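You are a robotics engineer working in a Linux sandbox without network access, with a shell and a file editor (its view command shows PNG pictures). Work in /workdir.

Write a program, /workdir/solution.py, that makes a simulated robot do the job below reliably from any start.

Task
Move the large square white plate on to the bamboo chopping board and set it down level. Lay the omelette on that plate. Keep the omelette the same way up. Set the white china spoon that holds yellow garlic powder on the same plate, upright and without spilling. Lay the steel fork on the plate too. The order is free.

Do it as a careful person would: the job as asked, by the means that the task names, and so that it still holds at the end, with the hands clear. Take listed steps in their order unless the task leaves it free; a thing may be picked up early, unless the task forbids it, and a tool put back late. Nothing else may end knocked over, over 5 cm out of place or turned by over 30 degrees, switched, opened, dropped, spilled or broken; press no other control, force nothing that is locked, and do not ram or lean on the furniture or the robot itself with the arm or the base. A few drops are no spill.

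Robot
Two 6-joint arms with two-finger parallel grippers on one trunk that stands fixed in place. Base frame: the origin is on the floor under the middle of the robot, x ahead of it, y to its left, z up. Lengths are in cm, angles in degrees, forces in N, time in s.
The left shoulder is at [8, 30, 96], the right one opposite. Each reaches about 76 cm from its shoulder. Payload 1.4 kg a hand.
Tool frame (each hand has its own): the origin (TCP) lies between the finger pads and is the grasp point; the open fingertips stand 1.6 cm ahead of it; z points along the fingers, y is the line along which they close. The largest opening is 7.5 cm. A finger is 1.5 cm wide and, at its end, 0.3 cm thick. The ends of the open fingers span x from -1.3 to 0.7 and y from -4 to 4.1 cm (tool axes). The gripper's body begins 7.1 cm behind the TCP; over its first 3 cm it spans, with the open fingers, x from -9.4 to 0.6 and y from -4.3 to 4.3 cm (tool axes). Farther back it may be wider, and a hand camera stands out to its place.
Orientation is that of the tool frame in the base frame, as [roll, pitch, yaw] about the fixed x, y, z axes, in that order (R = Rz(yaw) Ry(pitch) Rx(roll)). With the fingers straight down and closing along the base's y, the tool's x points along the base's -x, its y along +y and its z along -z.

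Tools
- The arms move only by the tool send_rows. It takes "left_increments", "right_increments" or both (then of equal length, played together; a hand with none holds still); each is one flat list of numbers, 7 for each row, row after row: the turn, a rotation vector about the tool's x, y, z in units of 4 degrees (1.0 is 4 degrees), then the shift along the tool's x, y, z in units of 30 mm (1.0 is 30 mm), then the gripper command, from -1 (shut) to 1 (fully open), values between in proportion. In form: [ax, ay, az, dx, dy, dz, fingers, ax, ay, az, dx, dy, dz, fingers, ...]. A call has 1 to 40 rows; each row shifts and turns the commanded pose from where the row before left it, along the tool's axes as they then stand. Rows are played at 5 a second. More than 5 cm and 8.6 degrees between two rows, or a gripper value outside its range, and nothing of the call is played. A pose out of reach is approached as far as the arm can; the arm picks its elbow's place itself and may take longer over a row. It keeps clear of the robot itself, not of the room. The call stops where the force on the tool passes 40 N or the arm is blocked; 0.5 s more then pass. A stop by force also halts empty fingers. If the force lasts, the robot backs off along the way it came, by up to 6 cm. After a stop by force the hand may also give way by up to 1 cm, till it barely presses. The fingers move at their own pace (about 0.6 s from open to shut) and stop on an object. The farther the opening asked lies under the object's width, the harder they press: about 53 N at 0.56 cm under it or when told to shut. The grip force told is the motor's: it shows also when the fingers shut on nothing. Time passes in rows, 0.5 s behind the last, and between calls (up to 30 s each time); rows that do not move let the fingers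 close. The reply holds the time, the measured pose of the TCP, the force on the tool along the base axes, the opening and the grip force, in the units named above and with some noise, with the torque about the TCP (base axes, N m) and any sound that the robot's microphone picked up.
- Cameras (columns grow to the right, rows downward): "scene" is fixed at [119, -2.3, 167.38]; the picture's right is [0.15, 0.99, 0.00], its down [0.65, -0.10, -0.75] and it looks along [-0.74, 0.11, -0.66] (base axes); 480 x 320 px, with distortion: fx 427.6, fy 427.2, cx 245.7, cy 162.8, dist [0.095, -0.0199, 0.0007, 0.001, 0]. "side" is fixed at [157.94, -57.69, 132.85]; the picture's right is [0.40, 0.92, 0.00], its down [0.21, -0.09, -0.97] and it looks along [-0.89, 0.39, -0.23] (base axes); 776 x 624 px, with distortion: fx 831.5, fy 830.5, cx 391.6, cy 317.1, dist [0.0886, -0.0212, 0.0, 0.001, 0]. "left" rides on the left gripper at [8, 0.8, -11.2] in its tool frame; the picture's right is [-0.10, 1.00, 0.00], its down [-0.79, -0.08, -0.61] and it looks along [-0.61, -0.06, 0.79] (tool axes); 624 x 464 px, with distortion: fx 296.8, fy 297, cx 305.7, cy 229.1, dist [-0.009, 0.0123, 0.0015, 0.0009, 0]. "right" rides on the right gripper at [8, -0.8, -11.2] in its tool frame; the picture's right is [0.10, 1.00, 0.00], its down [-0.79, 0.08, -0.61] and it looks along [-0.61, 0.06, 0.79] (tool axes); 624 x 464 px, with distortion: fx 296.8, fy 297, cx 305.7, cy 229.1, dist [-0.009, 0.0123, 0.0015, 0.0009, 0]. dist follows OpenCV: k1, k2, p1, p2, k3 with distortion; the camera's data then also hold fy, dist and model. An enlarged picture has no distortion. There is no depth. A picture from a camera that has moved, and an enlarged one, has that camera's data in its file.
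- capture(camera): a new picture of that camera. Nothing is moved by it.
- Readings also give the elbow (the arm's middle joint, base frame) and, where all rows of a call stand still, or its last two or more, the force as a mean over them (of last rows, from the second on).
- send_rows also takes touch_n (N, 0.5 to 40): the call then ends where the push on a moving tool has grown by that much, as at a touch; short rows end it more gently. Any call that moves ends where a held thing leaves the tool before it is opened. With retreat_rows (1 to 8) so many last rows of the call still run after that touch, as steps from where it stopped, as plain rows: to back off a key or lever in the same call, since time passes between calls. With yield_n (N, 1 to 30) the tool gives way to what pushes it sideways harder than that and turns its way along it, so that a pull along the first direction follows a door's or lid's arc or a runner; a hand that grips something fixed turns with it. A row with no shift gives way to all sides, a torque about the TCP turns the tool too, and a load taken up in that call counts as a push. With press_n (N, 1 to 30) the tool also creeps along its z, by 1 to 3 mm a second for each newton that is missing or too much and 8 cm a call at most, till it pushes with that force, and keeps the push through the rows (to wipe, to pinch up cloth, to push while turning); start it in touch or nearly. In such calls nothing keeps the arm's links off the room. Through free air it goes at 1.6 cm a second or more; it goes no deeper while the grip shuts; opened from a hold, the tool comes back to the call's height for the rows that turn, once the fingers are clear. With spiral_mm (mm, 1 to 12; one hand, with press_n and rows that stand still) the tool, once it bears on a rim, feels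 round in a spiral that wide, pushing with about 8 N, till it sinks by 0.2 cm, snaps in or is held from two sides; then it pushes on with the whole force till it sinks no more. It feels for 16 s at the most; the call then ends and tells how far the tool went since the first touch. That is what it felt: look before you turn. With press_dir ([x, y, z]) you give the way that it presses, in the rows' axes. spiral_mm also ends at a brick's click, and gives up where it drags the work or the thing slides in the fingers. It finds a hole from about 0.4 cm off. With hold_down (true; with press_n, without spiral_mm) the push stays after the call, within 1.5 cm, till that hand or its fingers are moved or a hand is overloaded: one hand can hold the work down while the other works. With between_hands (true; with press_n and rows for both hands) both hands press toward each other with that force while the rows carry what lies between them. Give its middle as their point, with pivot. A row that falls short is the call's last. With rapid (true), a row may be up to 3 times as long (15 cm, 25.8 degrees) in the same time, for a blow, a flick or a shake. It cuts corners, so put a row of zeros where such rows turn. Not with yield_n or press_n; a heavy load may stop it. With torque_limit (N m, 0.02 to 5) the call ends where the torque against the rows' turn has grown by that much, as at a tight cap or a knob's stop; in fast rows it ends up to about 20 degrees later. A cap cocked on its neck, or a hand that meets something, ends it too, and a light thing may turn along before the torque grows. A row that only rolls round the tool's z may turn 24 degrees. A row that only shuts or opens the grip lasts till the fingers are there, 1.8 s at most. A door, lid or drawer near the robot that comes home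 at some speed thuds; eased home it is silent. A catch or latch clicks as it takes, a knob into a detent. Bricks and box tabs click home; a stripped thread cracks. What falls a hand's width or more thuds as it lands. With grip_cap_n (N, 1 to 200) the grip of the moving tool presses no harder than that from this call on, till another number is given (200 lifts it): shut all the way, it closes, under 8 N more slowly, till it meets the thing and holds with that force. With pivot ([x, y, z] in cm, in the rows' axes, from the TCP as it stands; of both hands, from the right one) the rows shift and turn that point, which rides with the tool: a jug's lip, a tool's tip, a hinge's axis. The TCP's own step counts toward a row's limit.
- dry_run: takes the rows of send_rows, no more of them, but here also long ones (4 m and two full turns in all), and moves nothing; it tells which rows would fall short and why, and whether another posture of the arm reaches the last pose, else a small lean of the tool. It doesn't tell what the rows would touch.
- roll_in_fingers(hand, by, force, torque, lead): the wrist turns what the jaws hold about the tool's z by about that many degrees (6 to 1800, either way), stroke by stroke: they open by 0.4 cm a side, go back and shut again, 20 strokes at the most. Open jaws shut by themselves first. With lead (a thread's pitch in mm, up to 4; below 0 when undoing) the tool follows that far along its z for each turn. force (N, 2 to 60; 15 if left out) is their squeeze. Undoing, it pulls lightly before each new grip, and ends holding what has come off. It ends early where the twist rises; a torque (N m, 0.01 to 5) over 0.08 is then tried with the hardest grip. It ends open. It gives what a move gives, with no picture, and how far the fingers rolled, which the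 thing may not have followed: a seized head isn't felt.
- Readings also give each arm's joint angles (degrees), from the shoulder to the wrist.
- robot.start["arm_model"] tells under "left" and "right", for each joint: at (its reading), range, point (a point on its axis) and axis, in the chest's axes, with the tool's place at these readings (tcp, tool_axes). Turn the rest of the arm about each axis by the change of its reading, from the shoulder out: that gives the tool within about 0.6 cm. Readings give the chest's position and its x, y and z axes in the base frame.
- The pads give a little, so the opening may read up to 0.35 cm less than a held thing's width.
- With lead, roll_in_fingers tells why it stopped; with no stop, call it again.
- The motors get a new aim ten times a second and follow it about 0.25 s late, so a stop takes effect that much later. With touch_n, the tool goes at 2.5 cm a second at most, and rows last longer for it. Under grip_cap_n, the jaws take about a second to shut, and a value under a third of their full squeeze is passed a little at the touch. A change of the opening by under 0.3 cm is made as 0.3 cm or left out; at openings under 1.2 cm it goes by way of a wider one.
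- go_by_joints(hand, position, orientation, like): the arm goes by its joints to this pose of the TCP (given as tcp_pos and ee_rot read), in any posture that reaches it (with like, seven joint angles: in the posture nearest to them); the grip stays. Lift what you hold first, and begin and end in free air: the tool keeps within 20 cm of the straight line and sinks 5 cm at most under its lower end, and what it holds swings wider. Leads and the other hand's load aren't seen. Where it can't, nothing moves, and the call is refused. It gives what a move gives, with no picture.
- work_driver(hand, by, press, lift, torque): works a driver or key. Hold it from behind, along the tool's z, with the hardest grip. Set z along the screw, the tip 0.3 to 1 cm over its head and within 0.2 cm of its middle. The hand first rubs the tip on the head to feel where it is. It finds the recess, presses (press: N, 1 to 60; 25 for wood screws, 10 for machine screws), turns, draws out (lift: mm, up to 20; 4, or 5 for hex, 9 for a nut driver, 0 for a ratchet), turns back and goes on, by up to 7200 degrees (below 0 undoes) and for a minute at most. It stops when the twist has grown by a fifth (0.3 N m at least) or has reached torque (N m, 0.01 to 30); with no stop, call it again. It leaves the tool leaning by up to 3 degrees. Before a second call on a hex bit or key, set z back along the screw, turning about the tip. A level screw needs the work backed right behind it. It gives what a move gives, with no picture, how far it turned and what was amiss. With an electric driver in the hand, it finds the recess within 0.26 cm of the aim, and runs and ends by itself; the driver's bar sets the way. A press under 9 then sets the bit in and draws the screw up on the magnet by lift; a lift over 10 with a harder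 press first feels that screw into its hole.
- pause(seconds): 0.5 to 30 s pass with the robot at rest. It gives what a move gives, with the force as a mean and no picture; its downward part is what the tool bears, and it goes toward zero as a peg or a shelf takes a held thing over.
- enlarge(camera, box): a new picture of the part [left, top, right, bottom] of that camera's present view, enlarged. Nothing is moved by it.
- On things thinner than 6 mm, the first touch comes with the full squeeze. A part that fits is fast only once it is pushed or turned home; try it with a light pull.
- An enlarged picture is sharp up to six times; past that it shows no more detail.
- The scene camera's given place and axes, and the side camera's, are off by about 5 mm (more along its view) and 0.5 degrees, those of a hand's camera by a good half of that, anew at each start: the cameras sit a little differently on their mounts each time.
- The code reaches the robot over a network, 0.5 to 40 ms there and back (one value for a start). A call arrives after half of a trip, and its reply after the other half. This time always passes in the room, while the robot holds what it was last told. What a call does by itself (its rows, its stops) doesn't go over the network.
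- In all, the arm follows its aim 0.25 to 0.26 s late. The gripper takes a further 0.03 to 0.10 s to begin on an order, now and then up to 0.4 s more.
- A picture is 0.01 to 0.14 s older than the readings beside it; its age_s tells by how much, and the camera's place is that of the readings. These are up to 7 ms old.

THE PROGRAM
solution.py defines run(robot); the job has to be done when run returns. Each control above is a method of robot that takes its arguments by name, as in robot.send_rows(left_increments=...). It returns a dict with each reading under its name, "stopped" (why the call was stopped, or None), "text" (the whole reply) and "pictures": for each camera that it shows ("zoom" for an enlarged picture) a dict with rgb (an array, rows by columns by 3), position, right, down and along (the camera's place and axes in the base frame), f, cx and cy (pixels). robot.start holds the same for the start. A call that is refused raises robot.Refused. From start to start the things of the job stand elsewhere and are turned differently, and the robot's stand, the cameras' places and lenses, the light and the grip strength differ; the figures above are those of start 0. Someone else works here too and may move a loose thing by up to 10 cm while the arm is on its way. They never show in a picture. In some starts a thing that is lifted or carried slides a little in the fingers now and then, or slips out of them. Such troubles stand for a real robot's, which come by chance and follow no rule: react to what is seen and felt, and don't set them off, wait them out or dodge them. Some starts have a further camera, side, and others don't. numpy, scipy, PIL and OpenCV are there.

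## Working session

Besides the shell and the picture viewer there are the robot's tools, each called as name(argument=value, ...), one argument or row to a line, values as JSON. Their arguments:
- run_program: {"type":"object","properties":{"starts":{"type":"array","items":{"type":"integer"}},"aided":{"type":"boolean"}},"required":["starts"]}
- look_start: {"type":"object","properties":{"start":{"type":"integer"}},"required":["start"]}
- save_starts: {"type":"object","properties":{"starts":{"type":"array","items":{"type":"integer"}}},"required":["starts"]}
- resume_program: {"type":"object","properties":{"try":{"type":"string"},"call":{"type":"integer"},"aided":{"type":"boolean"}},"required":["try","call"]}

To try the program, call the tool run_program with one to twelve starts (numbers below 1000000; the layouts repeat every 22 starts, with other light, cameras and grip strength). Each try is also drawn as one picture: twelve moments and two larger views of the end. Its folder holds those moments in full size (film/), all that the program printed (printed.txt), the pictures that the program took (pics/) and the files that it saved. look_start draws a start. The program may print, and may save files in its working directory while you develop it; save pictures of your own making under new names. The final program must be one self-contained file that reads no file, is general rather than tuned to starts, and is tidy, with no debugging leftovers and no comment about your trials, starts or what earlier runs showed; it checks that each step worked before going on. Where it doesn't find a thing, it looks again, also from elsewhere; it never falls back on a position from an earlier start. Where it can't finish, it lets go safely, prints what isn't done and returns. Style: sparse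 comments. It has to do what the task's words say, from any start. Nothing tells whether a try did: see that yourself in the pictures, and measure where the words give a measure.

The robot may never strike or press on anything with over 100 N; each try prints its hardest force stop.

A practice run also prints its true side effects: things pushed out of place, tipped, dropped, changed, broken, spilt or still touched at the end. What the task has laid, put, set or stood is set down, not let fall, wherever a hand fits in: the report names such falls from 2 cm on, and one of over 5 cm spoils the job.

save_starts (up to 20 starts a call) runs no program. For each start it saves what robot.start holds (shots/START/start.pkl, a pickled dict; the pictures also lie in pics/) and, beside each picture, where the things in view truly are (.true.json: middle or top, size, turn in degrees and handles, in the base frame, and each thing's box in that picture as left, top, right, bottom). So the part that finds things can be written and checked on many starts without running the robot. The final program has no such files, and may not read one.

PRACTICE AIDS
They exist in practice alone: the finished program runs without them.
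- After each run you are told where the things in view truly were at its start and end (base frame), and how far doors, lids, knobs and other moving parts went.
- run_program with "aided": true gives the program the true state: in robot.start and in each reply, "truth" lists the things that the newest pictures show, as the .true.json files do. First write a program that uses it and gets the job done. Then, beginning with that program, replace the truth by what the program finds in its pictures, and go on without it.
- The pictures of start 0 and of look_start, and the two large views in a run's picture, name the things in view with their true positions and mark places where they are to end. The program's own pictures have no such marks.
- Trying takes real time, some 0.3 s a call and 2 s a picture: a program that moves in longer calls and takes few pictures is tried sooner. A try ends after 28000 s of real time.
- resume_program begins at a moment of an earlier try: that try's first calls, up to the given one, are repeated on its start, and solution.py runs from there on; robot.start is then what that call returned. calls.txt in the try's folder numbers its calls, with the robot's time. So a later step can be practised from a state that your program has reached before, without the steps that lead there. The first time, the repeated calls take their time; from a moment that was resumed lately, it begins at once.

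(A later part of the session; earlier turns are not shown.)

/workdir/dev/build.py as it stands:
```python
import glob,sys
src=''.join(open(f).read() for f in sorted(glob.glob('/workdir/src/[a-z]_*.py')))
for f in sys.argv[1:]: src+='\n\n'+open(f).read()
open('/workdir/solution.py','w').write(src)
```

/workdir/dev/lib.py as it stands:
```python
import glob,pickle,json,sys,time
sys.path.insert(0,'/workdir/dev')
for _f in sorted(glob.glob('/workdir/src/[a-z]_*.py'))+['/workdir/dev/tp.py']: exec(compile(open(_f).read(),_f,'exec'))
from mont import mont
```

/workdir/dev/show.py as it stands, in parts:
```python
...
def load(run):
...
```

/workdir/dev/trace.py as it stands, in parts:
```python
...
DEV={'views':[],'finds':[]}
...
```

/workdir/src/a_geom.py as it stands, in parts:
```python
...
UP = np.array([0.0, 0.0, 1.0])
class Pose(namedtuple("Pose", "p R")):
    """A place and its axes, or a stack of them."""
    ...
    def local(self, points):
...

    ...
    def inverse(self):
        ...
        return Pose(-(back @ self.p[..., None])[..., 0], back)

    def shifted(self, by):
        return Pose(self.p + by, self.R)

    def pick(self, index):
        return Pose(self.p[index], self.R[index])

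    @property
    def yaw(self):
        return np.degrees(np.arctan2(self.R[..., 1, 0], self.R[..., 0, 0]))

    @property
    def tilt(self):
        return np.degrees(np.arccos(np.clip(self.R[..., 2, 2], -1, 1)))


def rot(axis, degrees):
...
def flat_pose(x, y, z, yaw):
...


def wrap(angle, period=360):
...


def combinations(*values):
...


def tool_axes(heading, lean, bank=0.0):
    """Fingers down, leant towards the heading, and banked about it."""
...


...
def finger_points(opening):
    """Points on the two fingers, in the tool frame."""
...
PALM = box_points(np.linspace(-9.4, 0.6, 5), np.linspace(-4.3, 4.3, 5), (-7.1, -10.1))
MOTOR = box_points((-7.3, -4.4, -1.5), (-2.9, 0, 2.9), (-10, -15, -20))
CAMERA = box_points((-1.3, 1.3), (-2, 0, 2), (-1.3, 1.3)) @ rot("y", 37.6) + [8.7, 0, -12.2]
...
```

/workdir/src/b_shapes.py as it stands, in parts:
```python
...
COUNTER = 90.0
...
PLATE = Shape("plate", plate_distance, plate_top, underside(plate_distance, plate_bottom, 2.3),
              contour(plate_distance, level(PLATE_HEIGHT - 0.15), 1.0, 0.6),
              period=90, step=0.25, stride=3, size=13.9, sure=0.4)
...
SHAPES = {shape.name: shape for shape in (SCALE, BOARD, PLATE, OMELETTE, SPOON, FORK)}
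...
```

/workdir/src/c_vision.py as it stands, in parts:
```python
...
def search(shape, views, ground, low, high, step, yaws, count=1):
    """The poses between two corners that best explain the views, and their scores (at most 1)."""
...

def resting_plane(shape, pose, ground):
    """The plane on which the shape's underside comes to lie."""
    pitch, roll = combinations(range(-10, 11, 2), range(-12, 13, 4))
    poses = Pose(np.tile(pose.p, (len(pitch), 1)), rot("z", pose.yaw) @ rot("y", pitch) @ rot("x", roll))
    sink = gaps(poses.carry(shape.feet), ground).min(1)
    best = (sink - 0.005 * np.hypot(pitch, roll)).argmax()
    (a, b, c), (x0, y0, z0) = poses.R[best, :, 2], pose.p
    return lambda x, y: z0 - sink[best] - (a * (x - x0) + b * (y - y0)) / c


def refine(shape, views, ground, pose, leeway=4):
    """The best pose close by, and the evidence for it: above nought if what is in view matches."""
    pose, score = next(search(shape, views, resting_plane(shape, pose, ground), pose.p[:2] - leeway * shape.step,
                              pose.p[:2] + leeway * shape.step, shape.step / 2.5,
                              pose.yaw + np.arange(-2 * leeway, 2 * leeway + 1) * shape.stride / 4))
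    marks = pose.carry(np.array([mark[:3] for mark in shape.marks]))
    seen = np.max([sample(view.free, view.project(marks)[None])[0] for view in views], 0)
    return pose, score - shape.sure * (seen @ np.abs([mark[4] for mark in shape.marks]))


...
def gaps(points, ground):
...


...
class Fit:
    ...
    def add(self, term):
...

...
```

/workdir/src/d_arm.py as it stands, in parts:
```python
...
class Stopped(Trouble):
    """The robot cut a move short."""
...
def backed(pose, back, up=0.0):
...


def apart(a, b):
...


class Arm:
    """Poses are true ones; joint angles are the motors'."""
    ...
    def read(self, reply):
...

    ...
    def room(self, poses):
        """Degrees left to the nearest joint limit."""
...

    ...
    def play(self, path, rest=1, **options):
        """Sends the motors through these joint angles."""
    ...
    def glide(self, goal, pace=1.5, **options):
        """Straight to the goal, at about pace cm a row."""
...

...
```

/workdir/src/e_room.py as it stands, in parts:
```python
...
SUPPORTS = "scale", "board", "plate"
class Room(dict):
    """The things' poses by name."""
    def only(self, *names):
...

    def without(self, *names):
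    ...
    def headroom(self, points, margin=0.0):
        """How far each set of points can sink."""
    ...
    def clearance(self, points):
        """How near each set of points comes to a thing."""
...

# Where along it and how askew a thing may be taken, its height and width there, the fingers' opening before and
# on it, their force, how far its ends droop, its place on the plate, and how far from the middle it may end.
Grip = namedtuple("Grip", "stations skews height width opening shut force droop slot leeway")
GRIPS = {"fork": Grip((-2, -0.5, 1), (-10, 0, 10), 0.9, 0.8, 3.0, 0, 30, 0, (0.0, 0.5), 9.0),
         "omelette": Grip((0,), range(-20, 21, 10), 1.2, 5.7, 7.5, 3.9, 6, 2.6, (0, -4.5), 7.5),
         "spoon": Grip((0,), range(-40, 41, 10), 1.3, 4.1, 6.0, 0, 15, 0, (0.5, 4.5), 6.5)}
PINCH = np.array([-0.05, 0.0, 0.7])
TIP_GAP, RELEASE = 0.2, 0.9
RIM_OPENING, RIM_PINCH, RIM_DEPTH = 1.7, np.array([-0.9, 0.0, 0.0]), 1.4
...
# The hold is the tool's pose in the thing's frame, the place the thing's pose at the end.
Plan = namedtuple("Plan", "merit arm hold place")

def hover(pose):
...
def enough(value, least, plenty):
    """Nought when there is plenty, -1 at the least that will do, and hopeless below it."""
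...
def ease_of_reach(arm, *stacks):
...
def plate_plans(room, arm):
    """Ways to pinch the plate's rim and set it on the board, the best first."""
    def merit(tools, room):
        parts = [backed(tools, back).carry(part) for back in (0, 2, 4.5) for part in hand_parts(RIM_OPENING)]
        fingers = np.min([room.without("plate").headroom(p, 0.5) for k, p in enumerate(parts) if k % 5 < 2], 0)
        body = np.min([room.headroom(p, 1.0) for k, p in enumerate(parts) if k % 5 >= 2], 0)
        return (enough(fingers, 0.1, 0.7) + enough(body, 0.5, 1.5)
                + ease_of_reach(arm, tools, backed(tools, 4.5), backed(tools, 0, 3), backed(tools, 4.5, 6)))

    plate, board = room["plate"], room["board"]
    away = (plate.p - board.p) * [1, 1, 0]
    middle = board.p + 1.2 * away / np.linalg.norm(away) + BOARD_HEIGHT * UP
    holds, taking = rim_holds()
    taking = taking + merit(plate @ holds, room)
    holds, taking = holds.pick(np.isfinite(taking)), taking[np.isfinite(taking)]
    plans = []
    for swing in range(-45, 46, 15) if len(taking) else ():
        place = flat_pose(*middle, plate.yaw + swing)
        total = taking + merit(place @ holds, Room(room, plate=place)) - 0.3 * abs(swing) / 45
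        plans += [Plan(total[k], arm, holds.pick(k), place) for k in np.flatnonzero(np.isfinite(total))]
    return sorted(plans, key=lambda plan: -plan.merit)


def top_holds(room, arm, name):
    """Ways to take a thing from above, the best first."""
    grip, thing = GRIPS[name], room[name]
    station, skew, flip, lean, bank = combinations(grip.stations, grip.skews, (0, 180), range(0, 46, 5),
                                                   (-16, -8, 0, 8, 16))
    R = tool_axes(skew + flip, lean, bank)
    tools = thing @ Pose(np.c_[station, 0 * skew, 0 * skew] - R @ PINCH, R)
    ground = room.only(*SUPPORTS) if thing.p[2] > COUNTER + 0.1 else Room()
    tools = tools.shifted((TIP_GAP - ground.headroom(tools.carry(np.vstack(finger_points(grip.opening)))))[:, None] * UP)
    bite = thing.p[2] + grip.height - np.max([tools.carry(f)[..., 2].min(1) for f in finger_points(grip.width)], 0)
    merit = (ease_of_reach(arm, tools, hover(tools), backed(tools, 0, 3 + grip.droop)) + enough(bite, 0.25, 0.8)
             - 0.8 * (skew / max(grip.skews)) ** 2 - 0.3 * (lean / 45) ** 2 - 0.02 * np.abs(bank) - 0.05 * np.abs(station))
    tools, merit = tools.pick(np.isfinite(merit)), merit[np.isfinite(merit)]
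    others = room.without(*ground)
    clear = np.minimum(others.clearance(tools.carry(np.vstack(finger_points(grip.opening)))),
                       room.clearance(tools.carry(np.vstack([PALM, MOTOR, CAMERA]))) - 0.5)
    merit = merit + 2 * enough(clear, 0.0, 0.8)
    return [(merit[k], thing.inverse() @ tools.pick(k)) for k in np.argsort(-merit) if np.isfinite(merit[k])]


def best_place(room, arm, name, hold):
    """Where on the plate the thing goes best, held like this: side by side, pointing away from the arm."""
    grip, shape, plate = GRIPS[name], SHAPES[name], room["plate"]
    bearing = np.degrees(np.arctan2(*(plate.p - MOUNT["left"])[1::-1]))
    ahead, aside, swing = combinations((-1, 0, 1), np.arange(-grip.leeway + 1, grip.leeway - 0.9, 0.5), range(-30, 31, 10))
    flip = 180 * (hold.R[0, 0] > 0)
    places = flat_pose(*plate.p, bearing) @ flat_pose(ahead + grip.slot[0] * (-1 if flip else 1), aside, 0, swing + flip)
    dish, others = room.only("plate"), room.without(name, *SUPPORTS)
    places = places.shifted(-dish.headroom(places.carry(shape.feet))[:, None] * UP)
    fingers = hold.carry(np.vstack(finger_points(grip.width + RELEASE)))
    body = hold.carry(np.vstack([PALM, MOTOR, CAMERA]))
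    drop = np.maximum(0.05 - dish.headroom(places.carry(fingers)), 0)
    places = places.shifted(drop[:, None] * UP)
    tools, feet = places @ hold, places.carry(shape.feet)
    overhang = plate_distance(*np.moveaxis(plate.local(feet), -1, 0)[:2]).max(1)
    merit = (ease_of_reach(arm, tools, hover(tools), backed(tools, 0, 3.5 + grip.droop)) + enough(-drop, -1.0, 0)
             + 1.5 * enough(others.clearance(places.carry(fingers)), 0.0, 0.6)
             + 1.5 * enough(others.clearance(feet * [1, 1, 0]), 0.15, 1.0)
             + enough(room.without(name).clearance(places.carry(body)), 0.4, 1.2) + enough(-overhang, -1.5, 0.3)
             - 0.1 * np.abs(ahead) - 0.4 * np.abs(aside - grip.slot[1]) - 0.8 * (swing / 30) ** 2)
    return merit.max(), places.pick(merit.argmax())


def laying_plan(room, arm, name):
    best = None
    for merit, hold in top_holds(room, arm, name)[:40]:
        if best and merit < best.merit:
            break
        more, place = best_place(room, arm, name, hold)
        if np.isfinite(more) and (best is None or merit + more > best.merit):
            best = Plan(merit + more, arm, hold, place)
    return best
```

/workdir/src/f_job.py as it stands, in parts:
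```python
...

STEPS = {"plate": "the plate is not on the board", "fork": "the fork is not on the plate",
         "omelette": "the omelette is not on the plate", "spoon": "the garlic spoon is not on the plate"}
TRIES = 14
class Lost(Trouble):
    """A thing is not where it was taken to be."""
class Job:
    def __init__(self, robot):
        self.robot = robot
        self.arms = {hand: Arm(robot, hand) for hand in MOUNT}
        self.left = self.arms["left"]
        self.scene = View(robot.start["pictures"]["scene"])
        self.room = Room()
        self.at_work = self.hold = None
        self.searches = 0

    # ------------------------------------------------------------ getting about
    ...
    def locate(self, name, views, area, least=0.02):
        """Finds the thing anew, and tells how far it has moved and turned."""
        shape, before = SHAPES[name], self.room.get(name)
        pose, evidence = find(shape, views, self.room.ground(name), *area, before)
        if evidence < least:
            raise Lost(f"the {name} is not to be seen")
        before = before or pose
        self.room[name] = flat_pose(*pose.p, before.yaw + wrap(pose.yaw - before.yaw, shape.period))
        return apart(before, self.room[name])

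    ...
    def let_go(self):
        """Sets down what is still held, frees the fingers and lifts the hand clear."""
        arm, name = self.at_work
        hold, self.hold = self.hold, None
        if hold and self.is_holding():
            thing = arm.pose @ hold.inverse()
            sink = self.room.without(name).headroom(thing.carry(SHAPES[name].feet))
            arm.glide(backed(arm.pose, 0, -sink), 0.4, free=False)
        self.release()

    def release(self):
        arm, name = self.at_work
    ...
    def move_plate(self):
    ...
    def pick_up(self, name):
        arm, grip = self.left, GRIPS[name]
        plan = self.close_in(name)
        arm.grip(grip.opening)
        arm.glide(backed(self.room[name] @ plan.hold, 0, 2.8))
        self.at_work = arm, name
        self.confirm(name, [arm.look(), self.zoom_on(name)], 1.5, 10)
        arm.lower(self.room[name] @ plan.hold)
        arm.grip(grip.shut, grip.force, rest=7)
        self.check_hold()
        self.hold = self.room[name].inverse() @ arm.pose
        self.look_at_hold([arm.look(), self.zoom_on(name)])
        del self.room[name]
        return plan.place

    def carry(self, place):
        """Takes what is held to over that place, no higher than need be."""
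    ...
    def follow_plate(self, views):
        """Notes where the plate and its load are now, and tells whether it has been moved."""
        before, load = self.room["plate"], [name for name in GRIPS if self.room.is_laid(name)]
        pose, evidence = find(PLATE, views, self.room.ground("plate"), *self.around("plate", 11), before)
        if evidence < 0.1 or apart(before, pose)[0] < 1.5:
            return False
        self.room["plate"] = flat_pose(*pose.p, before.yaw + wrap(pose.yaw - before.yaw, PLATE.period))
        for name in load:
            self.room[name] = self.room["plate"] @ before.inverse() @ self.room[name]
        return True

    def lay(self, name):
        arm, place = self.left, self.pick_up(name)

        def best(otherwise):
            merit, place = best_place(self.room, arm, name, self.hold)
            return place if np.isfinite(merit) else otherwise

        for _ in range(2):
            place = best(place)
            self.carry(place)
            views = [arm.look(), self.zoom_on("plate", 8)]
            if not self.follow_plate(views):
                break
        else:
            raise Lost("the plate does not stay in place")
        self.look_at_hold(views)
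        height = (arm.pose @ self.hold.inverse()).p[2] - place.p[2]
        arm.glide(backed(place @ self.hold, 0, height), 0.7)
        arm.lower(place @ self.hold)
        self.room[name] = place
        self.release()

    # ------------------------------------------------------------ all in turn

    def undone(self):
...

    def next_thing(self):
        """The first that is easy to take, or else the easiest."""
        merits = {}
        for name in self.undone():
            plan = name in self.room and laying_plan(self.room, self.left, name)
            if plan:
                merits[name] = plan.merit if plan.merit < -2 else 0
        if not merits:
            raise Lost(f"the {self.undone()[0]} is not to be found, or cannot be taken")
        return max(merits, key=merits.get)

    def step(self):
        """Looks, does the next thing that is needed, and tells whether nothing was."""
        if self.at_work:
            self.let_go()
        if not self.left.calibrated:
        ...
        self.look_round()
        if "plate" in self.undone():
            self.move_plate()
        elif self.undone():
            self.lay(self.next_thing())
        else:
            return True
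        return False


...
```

View /workdir/viz/a.png

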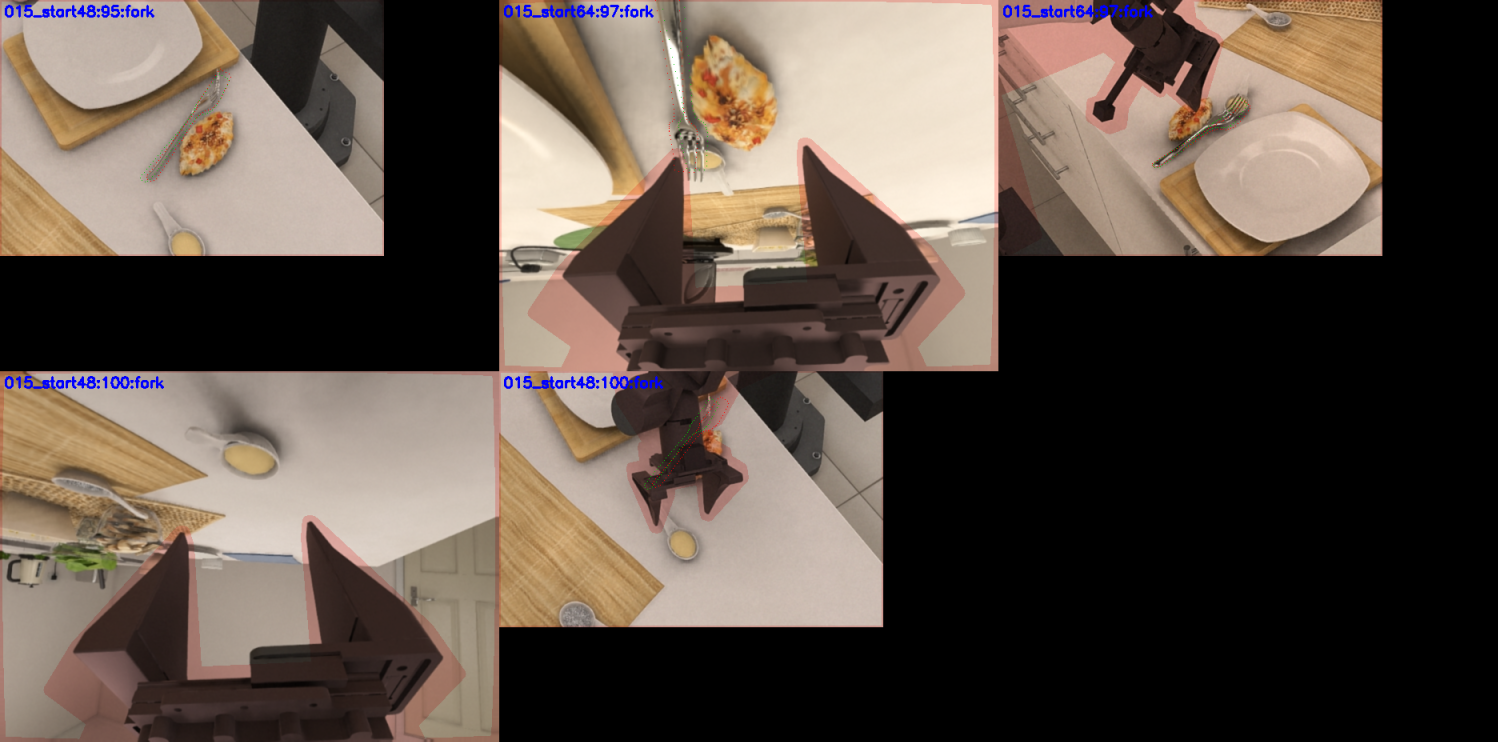

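```bash
cd /workdir; python3 - <<'E'
import pickle
for s,n in ((48,82),(64,79),(44,80)):
    L=pickle.load(open(f'runs/015_start{s}/calls.pkl','rb'))
    for k in (n-2,n-1,n):
        name,a,r=L[k]
        print(s,k+1,name,len(a.get('left_increments',[]))//7,{x:r.get(x) for x in('time','left_opening','left_grasp_force','left_tcp_pos')})
    print([l for l in L[n-1][2]['text'].split('\n') if not l.startswith(('left_','right_','chest'))])
E
grep -h "TRUE" runs/015_start62/trace.txt | sed -n 8,14p; grep -h "TRUE" runs/015_start63/trace.txt | sed -n 8,14p; awk '/move_plate/{f=1} f' runs/015_start63/trace.txt | cut -c1-150 | sed -n 10,26p
```

```text
48 81 send_rows 4 {'time': 166.5, 'left_opening': 0.57, 'left_grasp_force': 33.5, 'left_tcp_pos': [44.96, 55.27, 93.55]}
48 82 send_rows 40 {'time': 173.3, 'left_opening': 0.0, 'left_grasp_force': 40.8, 'left_tcp_pos': [50.55, 33.72, 98.17]}
48 83 send_rows 4 {'time': 174.8, 'left_opening': 1.69, 'left_grasp_force': 0.0, 'left_tcp_pos': [50.55, 33.71, 98.17]}
['time: 173.3', "left joints allow a turn about the tool's z of: [150.0, -90.0]", 'stopped in row 29 (left hand): the held thing left the tool; the commanded pose is now the measured one']
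64 78 send_rows 4 {'time': 151.7, 'left_opening': 0.68, 'left_grasp_force': 33.1, 'left_tcp_pos': [43.87, 45.15, 92.77]}
64 79 send_rows 40 {'time': 157.2, 'left_opening': 0.03, 'left_grasp_force': 0.0, 'left_tcp_pos': [46.53, 27.94, 97.1]}
64 80 send_rows 4 {'time': 158.7, 'left_opening': 1.73, 'left_grasp_force': 0.0, 'left_tcp_pos': [46.53, 27.96, 97.1]}
['time: 157.2', "left joints allow a turn about the tool's z of: [120.0, -120.0]", 'stopped in row 23 (left hand): the held thing left the tool; the commanded pose is now the measured one']
44 79 send_rows 4 {'time': 150.2, 'left_opening': 0.64, 'left_grasp_force': 45.9, 'left_tcp_pos': [35.28, 41.42, 92.31]}
44 80 send_rows 2 {'time': 151.4, 'left_opening': 0.0, 'left_grasp_force': 0.9, 'left_tcp_pos': [35.59, 41.39, 92.74]}
44 81 send_rows 4 {'time': 152.9, 'left_opening': 1.7, 'left_grasp_force': 0.1, 'left_tcp_pos': [35.57, 41.41, 92.73]}
['time: 151.4', "left joints allow a turn about the tool's z of: [200.0, -40.0]", 'stopped in row 2 (left hand): the held thing left the tool; the commanded pose is now the measured one']
      TRUE #72 fork [36.8, 53.9, 91.1] yaw -91.0 tilt 0
      TRUE #96 fork [36.7, 53.9, 91.1] yaw -93.0 tilt 0
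      TRUE #99 fork [36.6, 53.8, 91.6] yaw -93.0 tilt 0
      TRUE #100 fork [36.8, 54.0, 92.3] yaw -93.0 tilt 0
      TRUE #101 fork [47.1, 20.9, 96.9] yaw -179.0 tilt 0
      TRUE #102 fork [49.8, 12.3, 96.3] yaw 158.0 tilt 0
      TRUE #105 fork [49.7, 12.2, 96.2] yaw 158.0 tilt 0
      TRUE #97 fork [48.3, 41.6, 92.0] yaw 179.0 tilt 1
      TRUE #98 fork [49.6, 12.4, 96.0] yaw 157.0 tilt 7
      TRUE #101 fork [50.1, 12.0, 96.0] yaw 158.0 tilt 7
      TRUE #102 fork [50.2, 12.0, 95.9] yaw 159.0 tilt 7
      TRUE #103 fork [50.1, 12.0, 94.4] yaw 159.0 tilt 6
      TRUE #104 fork [50.2, 12.0, 94.1] yaw 159.0 tilt 4
      TRUE #125 omelette [46.5, 32.9, 91.0] yaw None tilt None
#63 laying_plan . left omelette -> plan m=-0.24 lean=25 bank=0 hold=(-0.34 0.00 1.92 y-180) place=(48.92 6.88 93.29 y-23)
#63 laying_plan . left spoon -> plan m=-0.10 lean=20 bank=0 hold=(0.29 0.00 1.93 y-0) place=(51.05 15.75 93.00 y157)
#63 next_thing . -> fork
#64 grip (7.5,) o=7.47 f=0.1 z=105.01
#64 laying_plan . left fork -> plan m=-0.13 lean=20 bank=0 hold=(1.29 0.00 1.90 y-0) place=(49.95 11.87 93.67 y157)
#66 travel miss [-0.18  0.06 -0.04] [0.2 0.  0.2] z=97.71 bias [-0.09  0.47 -0.75  0.26  0.1  -0.1 ] F=[-6.8, -1.4, -3.1] o=7.47
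#68 find fork 2v (44.16 38.80 90.03 y-180) score 0.28 off [ 0.8  -0.08  0.03] 0
#68 find spoon 2v (52.88 28.72 90.00 y168) score 0.50 off [-0.18 -0.09  0.  ] -0
#68 find omelette 2v (46.54 32.60 90.00 y21) score 0.53 off [ 0.04 -0.1   0.  ] -2
#68 close_in . fork -> plan m=-0.13 lean=20 bank=0 hold=(1.29 0.00 1.90 y-0) place=(49.95 11.87 93.67 y157)
#69 grip (3.0,) o=3.03 f=0.0 z=97.84
      TRUE #70 fork [48.5, 41.7, 91.1] yaw 179.0 tilt 0
#70 glide miss [0.08 0.04 0.22] [-0.  -0.2  0.2] z=94.94 bias [-0.03  0.48 -0.4   0.05  0.06  0.  ] F=[-1.1, -0.2, 0.4] o=3.03
#72 find fork 2v (48.08 41.36 90.03 y179) score 0.29 off [-0.37 -0.05  0.03] -0
#72 lay . fork !! Lost the fork has been moved
#73 grip (3.9299999999999997,) o=3.92 f=0.0 z=94.91
#74 glide miss [-0.12  0.05 -0.33] [-0.2  0.5  0.1] z=97.19 bias [-0.03  0.48 -0.4   0.05  0.06  0.  ] F=[-1.1, -1.1, -1.4] o=3.92
```

```bash
cd /workdir; cp -r src /tmp/src_015; python3 - <<'E'
import re
def sub(path, old, new, count=1):
    s=open(path).read(); assert s.count(old)>=1, (path, old); open(path,'w').write(s.replace(old,new,count))
c='src/c_vision.py'
sub(c,'''def resting_plane(shape, pose, ground):
    """The plane on which the shape's underside comes to lie."""
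    pitch, roll = combinations(range(-10, 11, 2), range(-12, 13, 4))
    poses = Pose(np.tile(pose.p, (len(pitch), 1)), rot("z", pose.yaw) @ rot("y", pitch) @ rot("x", roll))
    sink = gaps(poses.carry(shape.feet), ground).min(1)
    best = (sink - 0.005 * np.hypot(pitch, roll)).argmax()
    (a, b, c), (x0, y0, z0) = poses.R[best, :, 2], pose.p
    return lambda x, y: z0 - sink[best] - (a * (x - x0) + b * (y - y0)) / c
''','''def at_rest(shape, pose, ground):
    """How the shape comes to lie at that place."""
    pitch, roll = combinations(range(-24, 25, 2), range(-12, 13, 4))
    poses = Pose(np.tile(pose.p, (len(pitch), 1)), rot("z", pose.yaw) @ rot("y", pitch) @ rot("x", roll))
    sink = gaps(poses.carry(shape.feet), ground).min(1)
    best = (sink - 0.005 * np.hypot(pitch, roll)).argmax()
    return poses.pick(best).shifted(-sink[best] * UP)


def plane(pose):
    (a, b, c), (x0, y0, z0) = pose.R[:, 2], pose.p
    return lambda x, y: z0 - (a * (x - x0) + b * (y - y0)) / c
''')
sub(c,'''    pose, score = next(search(shape, views, resting_plane(shape, pose, ground), pose.p[:2] - leeway * shape.step,
                              pose.p[:2] + leeway * shape.step, shape.step / 2.5,
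                              pose.yaw + np.arange(-2 * leeway, 2 * leeway + 1) * shape.stride / 4))
''','''    pose, reach = at_rest(shape, pose, ground), leeway * shape.step
    best, score = next(search(shape, views, plane(pose), pose.p[:2] - reach, pose.p[:2] + reach, shape.step / 2.5,
                              pose.yaw + np.arange(-2 * leeway, 2 * leeway + 1) * shape.stride / 4))
    pose = Pose(best.p, pose.R @ rot("z", best.yaw - pose.yaw))
''')
a='src/a_geom.py'
sub(a,'''    @property
    def tilt(self):
        return np.degrees(np.arccos(np.clip(self.R[..., 2, 2], -1, 1)))
''','''    def turned_like(self, other, period):
        """The same, for a thing that looks alike every period degrees."""
        return Pose(self.p, self.R @ rot("z", period * round((other.yaw - self.yaw) / period)))
''')
e='src/e_room.py'
sub(e,'''# Where along it and how askew a thing may be taken, its height and width there, the fingers' opening before and
# on it, their force, how far its ends droop, its place on the plate, and how far from the middle it may end.
Grip = namedtuple("Grip", "stations skews height width opening shut force droop slot leeway")
GRIPS = {"fork": Grip((-2, -0.5, 1), (-10, 0, 10), 0.9, 0.8, 3.0, 0, 30, 0, (0.0, 0.5), 9.0),
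         "omelette": Grip((0,), range(-20, 21, 10), 1.2, 5.7, 7.5, 3.9, 6, 2.6, (0, -4.5), 7.5),
''','''# Where along it and how askew a thing may be taken, its height and width there, the fingers' opening before and
# on it, their force, how far its ends droop, its place on the plate, and how far from the middle it may end.
Grip = namedtuple("Grip", "stations skews height width opening shut force droop slot leeway")
GRIPS = {"omelette": Grip((-1.2, 0, 1.2), range(-20, 21, 10), 1.2, 5.7, 7.5, 3.9, 6, 2.6, (0, -4.5), 7.5),
         "fork": Grip((-4.5, -3, -1.5, -0.5, 1, 2.5), (-10, 0, 10), 0.95, 0.8, 3.0, 0, 30, 0, (0.0, 0.5), 9.0),
''')
sub(e,'''Plan = namedtuple("Plan", "merit arm hold place")''','''Plan = namedtuple("Plan", "merit arm opening hold place")''')
sub(e,'Plan(total[k], arm, holds.pick(k), place)','Plan(total[k], arm, RIM_OPENING, holds.pick(k), place)')
s=open(e).read()
i=s.index('def top_holds'); j=s.index('def best_place')
s=s[:i]+'''def top_holds(room, arm, name):
    """Ways to take a thing from above, the best first: merit, opening and hold."""
    grip, shape, thing = GRIPS[name], SHAPES[name], room[name]
    station, skew, flip, lean, bank = combinations(grip.stations, grip.skews, (0, 180), range(0, 46, 5),
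                                                   (-26, -16, -8, 0, 8, 16, 26))
    R = tool_axes(skew + flip, lean, bank)
    tools = thing @ Pose(np.c_[station, 0 * skew, 0 * skew] - R @ PINCH, R)
    ground = room.only(*SUPPORTS) if thing.p[2] > COUNTER + 0.1 else Room()
    fingers = tools.carry(np.vstack(finger_points(grip.opening)))
    rise = np.maximum(TIP_GAP - ground.headroom(fingers, 0.3), -0.5 - thing.local(fingers)[..., 2].min(1))
    tools = tools.shifted(rise[:, None] * UP)
    tips = np.max([thing.local(tools.carry(f))[..., 2].min(1) for f in finger_points(grip.width)], 0)
    merit = (ease_of_reach(arm, tools, hover(tools), backed(tools, 0, 3 + grip.droop))
             + enough(np.minimum(shape.top(station, 0 * station), grip.height) - tips, 0.2, 0.8)
             - 0.8 * (skew / max(grip.skews)) ** 2 - 0.3 * (lean / 45) ** 2 - 0.02 * np.abs(bank)
             - 4 * (station / shape.size) ** 2)
    tools, merit = tools.pick(np.isfinite(merit)), merit[np.isfinite(merit)]
    narrowest = grip.width + RELEASE
    clear = room.without(name, *ground).clearance(tools.carry(np.vstack(finger_points(narrowest))))
    merit = (merit + 3 * enough(clear, -0.25, 0.8 + (grip.opening - narrowest) / 2)
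             + 2 * enough(room.clearance(tools.carry(np.vstack([PALM, MOTOR, CAMERA]))), 0.5, 1.3))
    opening = np.clip(narrowest + 1.4 * clear, narrowest, grip.opening)
    return [(merit[k], opening[k], thing.inverse() @ tools.pick(k))
            for k in np.argsort(-merit)[:40] if np.isfinite(merit[k])]


'''+s[j:]
s=s.replace("for merit, hold in top_holds(room, arm, name)[:40]:","for merit, opening, hold in top_holds(room, arm, name):").replace("Plan(merit + more, arm, hold, place)","Plan(merit + more, arm, opening, hold, place)")
open(e,'w').write(s)
f='src/f_job.py'
sub(f,'''STEPS = {"plate": "the plate is not on the board", "fork": "the fork is not on the plate",
         "omelette": "the omelette is not on the plate", "spoon": "the garlic spoon is not on the plate"}''','''STEPS = {"plate": "the plate is not on the board", "omelette": "the omelette is not on the plate",
         "fork": "the fork is not on the plate", "spoon": "the garlic spoon is not on the plate"}''')
sub(f,'''        self.searches = 0
''','''        self.dropped, self.searches = set(), 0
''')
sub(f,'''        self.room[name] = flat_pose(*pose.p, before.yaw + wrap(pose.yaw - before.yaw, shape.period))
        return apart(before, self.room[name])''','''        self.room[name] = pose.turned_like(before, shape.period)
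        return np.hypot(*(pose.p - before.p)[:2]), abs(wrap(pose.yaw - before.yaw, shape.period))''')
sub(f,'''        self.room["plate"] = flat_pose(*pose.p, before.yaw + wrap(pose.yaw - before.yaw, PLATE.period))''','''        self.room["plate"] = pose.turned_like(before, PLATE.period)''')
sub(f,'''            arm.glide(backed(arm.pose, 0, -sink), 0.4, free=False)
        self.release()''','''            arm.glide(backed(arm.pose, 0, -sink), 0.4, free=False)
        if hold and name in GRIPS:
            self.dropped.add(name)
        self.release()''')
sub(f,'''        arm.grip(grip.opening)
''','''        arm.grip(plan.opening)
''')
sub(f,'''        self.room[name] = place
        self.release()

    # ------------------------------------------------------------ all''','''        self.room[name] = place
        self.dropped.discard(name)
        self.release()

    # ------------------------------------------------------------ all''')
s=open(f).read()
i=s.index('    def next_thing'); j=s.index('    def step')
s=s[:i]+'''    def next_thing(self):
        """The first that is easy to take, or else the easiest. What has fallen on to the plate is laid anew."""
        merits, undone = {}, self.undone()
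        for name in (set(undone) | self.dropped) & set(self.room):
            plan = laying_plan(self.room, self.left, name)
            if plan and (name in undone or plan.merit > -3):
                merits[name] = plan.merit if plan.merit < -3 else 0
        if undone and not merits:
            raise Lost(f"the {undone[0]} is not to be found, or cannot be taken")
        return max((name for name in GRIPS if name in merits), key=merits.get, default=None)

'''+s[j:]
s=s.replace('''        if "plate" in self.undone():
            self.move_plate()
        elif self.undone():
            self.lay(self.next_thing())
        else:
            return True
        return False
''','''        name = "plate" if "plate" in self.undone() else self.next_thing()
        if name == "plate":
            self.move_plate()
        elif name:
            self.lay(name)
        return name is None
''')
open(f,'w').write(s)
E
grep -n "tilt" src/*.py | head; cat dev/p2.py
```

```text
src/d_arm.py:10:# Joint offsets, shift and tilt of the mount, shift and turn of the camera.
src/d_arm.py:73:        tilt = turn([x[9], x[10], 0])
src/d_arm.py:74:        return Pose(MOUNT[self.hand] + x[6:9] - tilt @ MOUNT[self.hand], tilt)
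from lib import *
class Fake:
    def __init__(s,st): s.start=st
for s in map(int,sys.argv[1:]) if sys.argv[1:] else range(22):
    st=pickle.load(open(f'shots/{s}/start.pkl','rb'))
    things={}
    for f in glob.glob(f'shots/{s}/pics/*.true.json'):
        d=json.load(open(f))
        for t in (d if isinstance(d,list) else d.get('things',d)): things[t['name']]=t
    room=Room(truth_poses(list(things.values()))); room['scale']=flat_pose(*room['plate'].p[:2],90,0)
    arms={h:Arm(Fake(st),h) for h in MOUNT}
    t=time.time(); out=f'{s:2d} '
    for h,a in arms.items():
        ps=plate_plans(room,a)
        if ps:
            p=ps[0]; g=room['plate']@p.hold
            out+=f"{h[0]} n={len(ps)} m={p.merit:.2f} dir={np.degrees(np.arctan2(*(g.p-room['plate'].p)[1::-1])):.0f} hd={np.degrees(np.arctan2(g.R[1,2],g.R[0,2])):.0f} sw={wrap(p.place.yaw-room['plate'].yaw):.0f} q={a.motors(g).round()} {a.motors(p.place@p.hold).round()} | "
            best=p
    print(out,round(time.time()-t,1)); room['plate']=best.place
    for n in GRIPS:
        if n not in room: continue
        t=time.time(); p=laying_plan(room,arms['left'],n)
        if p is None: print('     ',n,'NONE',room[n].p,room[n].yaw); continue
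        g=room[n]@p.hold; R=p.hold.R
        print(f"      {n:8s} m={p.merit:.2f} at {room[n].p[:2]} {room[n].yaw:.0f} skew={wrap(np.degrees(np.arctan2(R[1,1],R[0,1]))-90,180):.0f} lean={np.degrees(np.arcsin(-R[2,0])):.0f} bank={np.degrees(np.arcsin(R[2,1])):.0f} room={arms['left'].room(g):.0f},{arms['left'].room(p.place@p.hold):.0f} place={p.place.p-room['plate'].p} {p.place.yaw:.0f}",round(time.time()-t,1))
        room[n]=p.place
```

```bash
cd /workdir; cat > dev/inject.py <<'E'
import zlib
TRIES=30
_trace=Arm.trace
def trace(self,poses,**o):
    job=DEV['job']
    if 'rng' not in DEV:
        DEV['rng']=np.random.default_rng(zlib.crc32(DEV['robot'].start['pictures']['scene']['rgb'].tobytes())); DEV['left']=dict(DROPS)
        for k,v in DROPS.items(): DEV['left'][k]=int(v)+(DEV['rng'].random()<v%1)
    name=job.at_work and job.at_work[1]
    import sys as _s
    if job.hold and DEV['left'].get(name,0)>0 and _s._getframe(1).f_code.co_name in('carry','carry_plate') and len(poses)>8:
        DEV['left']=dict(DEV['left']); DEV['left'][name]-=1
        k=int(len(poses)*DEV['rng'].uniform(*WHEN))+1
        _trace(self,poses[:k],rest=0,**o)
        gap=self.gap; self.gap=min(7.5,max(self.opening,GRIPS[name].width if name in GRIPS else 1.5)+1.0); self.play([],4); self.gap=gap
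        if name!='plate': self.play([],4)
        else: self.gap=RIM_OPENING
        t={x:y for x,y in DEV['robot'].truth.items() if name in x}
        print(f"#{DEV['robot'].n} DROP !! {name} {k}/{len(poses)}",[(v['centre'],v.get('yaw'),v.get('tilt')) for v in t.values()][:1])
        self.aim,self.bias=self.reading,np.zeros(6)
        raise Stopped('left the tool')
    return _trace(self,poses,**o)
Arm.trace=trace
E
cat > /tmp/cfg.py <<'E'
DROPS={'fork':2,'omelette':1}; WHEN=(0.35,0.85)
E
python3 dev/p2.py 0 1 4 13 20 2>&1 | cut -c1-200; python3 dev/build.py dev/tp.py dev/trace.py /tmp/cfg.py dev/inject.py; python3 -c "import solution"
```

```text
 0 l n=18 m=-0.17 dir=175 hd=-0 sw=0 q=[-70.  44.  89. -10. -66.  58.] [-54.  11. 151. -51. -52.  72.] | r n=22 m=-0.17 dir=-175 hd=-0 sw=0 q=[ 52.  11. 150. -52.  50. -73.] [ 71.  43.  90.  -9.  67. 
      omelette m=-0.24 at [46.5 33. ] 23 skew=0 lean=25 bank=0 room=48,35 place=[-0.83 -4.53  1.49] -23 0.7
      fork     m=-0.10 at [35.4 42.6] 83 skew=0 lean=20 bank=0 room=34,27 place=[0.19 0.46 1.85] -23 0.6
      spoon    m=-0.68 at [57.59 32.17] 100 skew=30 lean=35 bank=0 room=32,50 place=[1.29 4.34 1.13] 157 0.1
 1 l n=17 m=-0.49 dir=163 hd=-12 sw=15 q=[-67.  56.  70. -16. -52.  71.] [-58.  29. 120. -35. -58.  67.] | r n=40 m=-0.28 dir=-175 hd=-0 sw=0 q=[ 28.   9. 157. -63.  27. -83.] [ 59.  32. 115. -33.  57
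      omelette m=-0.34 at [51.5 23. ] 23 skew=0 lean=35 bank=0 room=54,39 place=[-3.14 -3.37  1.51] -30 1.3
      fork     m=-0.24 at [41.5 28.7] -78 skew=0 lean=35 bank=0 room=27,37 place=[0.25 0.43 1.84] -30 1.5
      spoon    m=-0.42 at [58.1  30.66] 113 skew=10 lean=40 bank=0 room=31,49 place=[1.85 4.13 1.19] 140 0.3
 4 l n=35 m=-0.17 dir=175 hd=-0 sw=0 q=[-62.  40. 100. -24. -59.  67.] [-39.  12. 152. -59. -37.  79.] | r n=27 m=-0.17 dir=-175 hd=-0 sw=0 q=[ 51.  23. 134. -47.  49. -74.] [ 67.  57.  65.  -2.  64. 
      omelette m=-0.25 at [51.5 38. ] 23 skew=0 lean=25 bank=0 room=43,33 place=[-2.16 -4.07  1.52] -15 0.4
      fork     m=-0.64 at [46.  55.9] -74 skew=0 lean=25 bank=-8 room=28,32 place=[0.13 0.48 1.88] 165 0.2
      spoon    m=-1.10 at [61.68 48.89] 97 skew=-40 lean=45 bank=0 room=32,48 place=[1.67 4.21 1.06] -15 0.1
13 l n=18 m=-0.17 dir=175 hd=-0 sw=0 q=[-70.  44.  89. -10. -66.  58.] [-54.  11. 151. -51. -52.  72.] | r n=22 m=-0.17 dir=-175 hd=-0 sw=0 q=[ 52.  11. 150. -52.  50. -73.] [ 71.  43.  90.  -9.  67. 
      omelette m=-0.24 at [46.5 33. ] 23 skew=0 lean=25 bank=0 room=48,35 place=[-0.83 -4.53  1.49] -23 0.6
      fork     m=-0.11 at [37.2 40. ] -97 skew=0 lean=20 bank=0 room=31,28 place=[0.19 0.46 1.87] 157 0.6
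      spoon    m=-0.10 at [49.   42.48] -153 skew=0 lean=20 bank=0 room=37,28 place=[1.29 4.34 1.2 ] 157 0.2
20 l n=18 m=-0.17 dir=175 hd=-0 sw=0 q=[-70.  44.  89. -10. -66.  58.] [-54.  11. 151. -51. -52.  72.] | r n=22 m=-0.17 dir=-175 hd=-0 sw=0 q=[ 52.  11. 150. -52.  50. -73.] [ 71.  43.  90.  -9.  67. 
      omelette m=-0.24 at [46.5 33. ] 23 skew=0 lean=25 bank=0 room=48,35 place=[-0.83 -4.53  1.49] -23 0.7
      fork     m=-0.10 at [44.8 45.5] 12 skew=0 lean=20 bank=0 room=41,27 place=[0.19 0.46 1.85] -23 0.3
      spoon    m=-0.12 at [54.79 31.02] -147 skew=0 lean=20 bank=0 room=27,28 place=[1.29 4.34 1.2 ] 157 0.1
```

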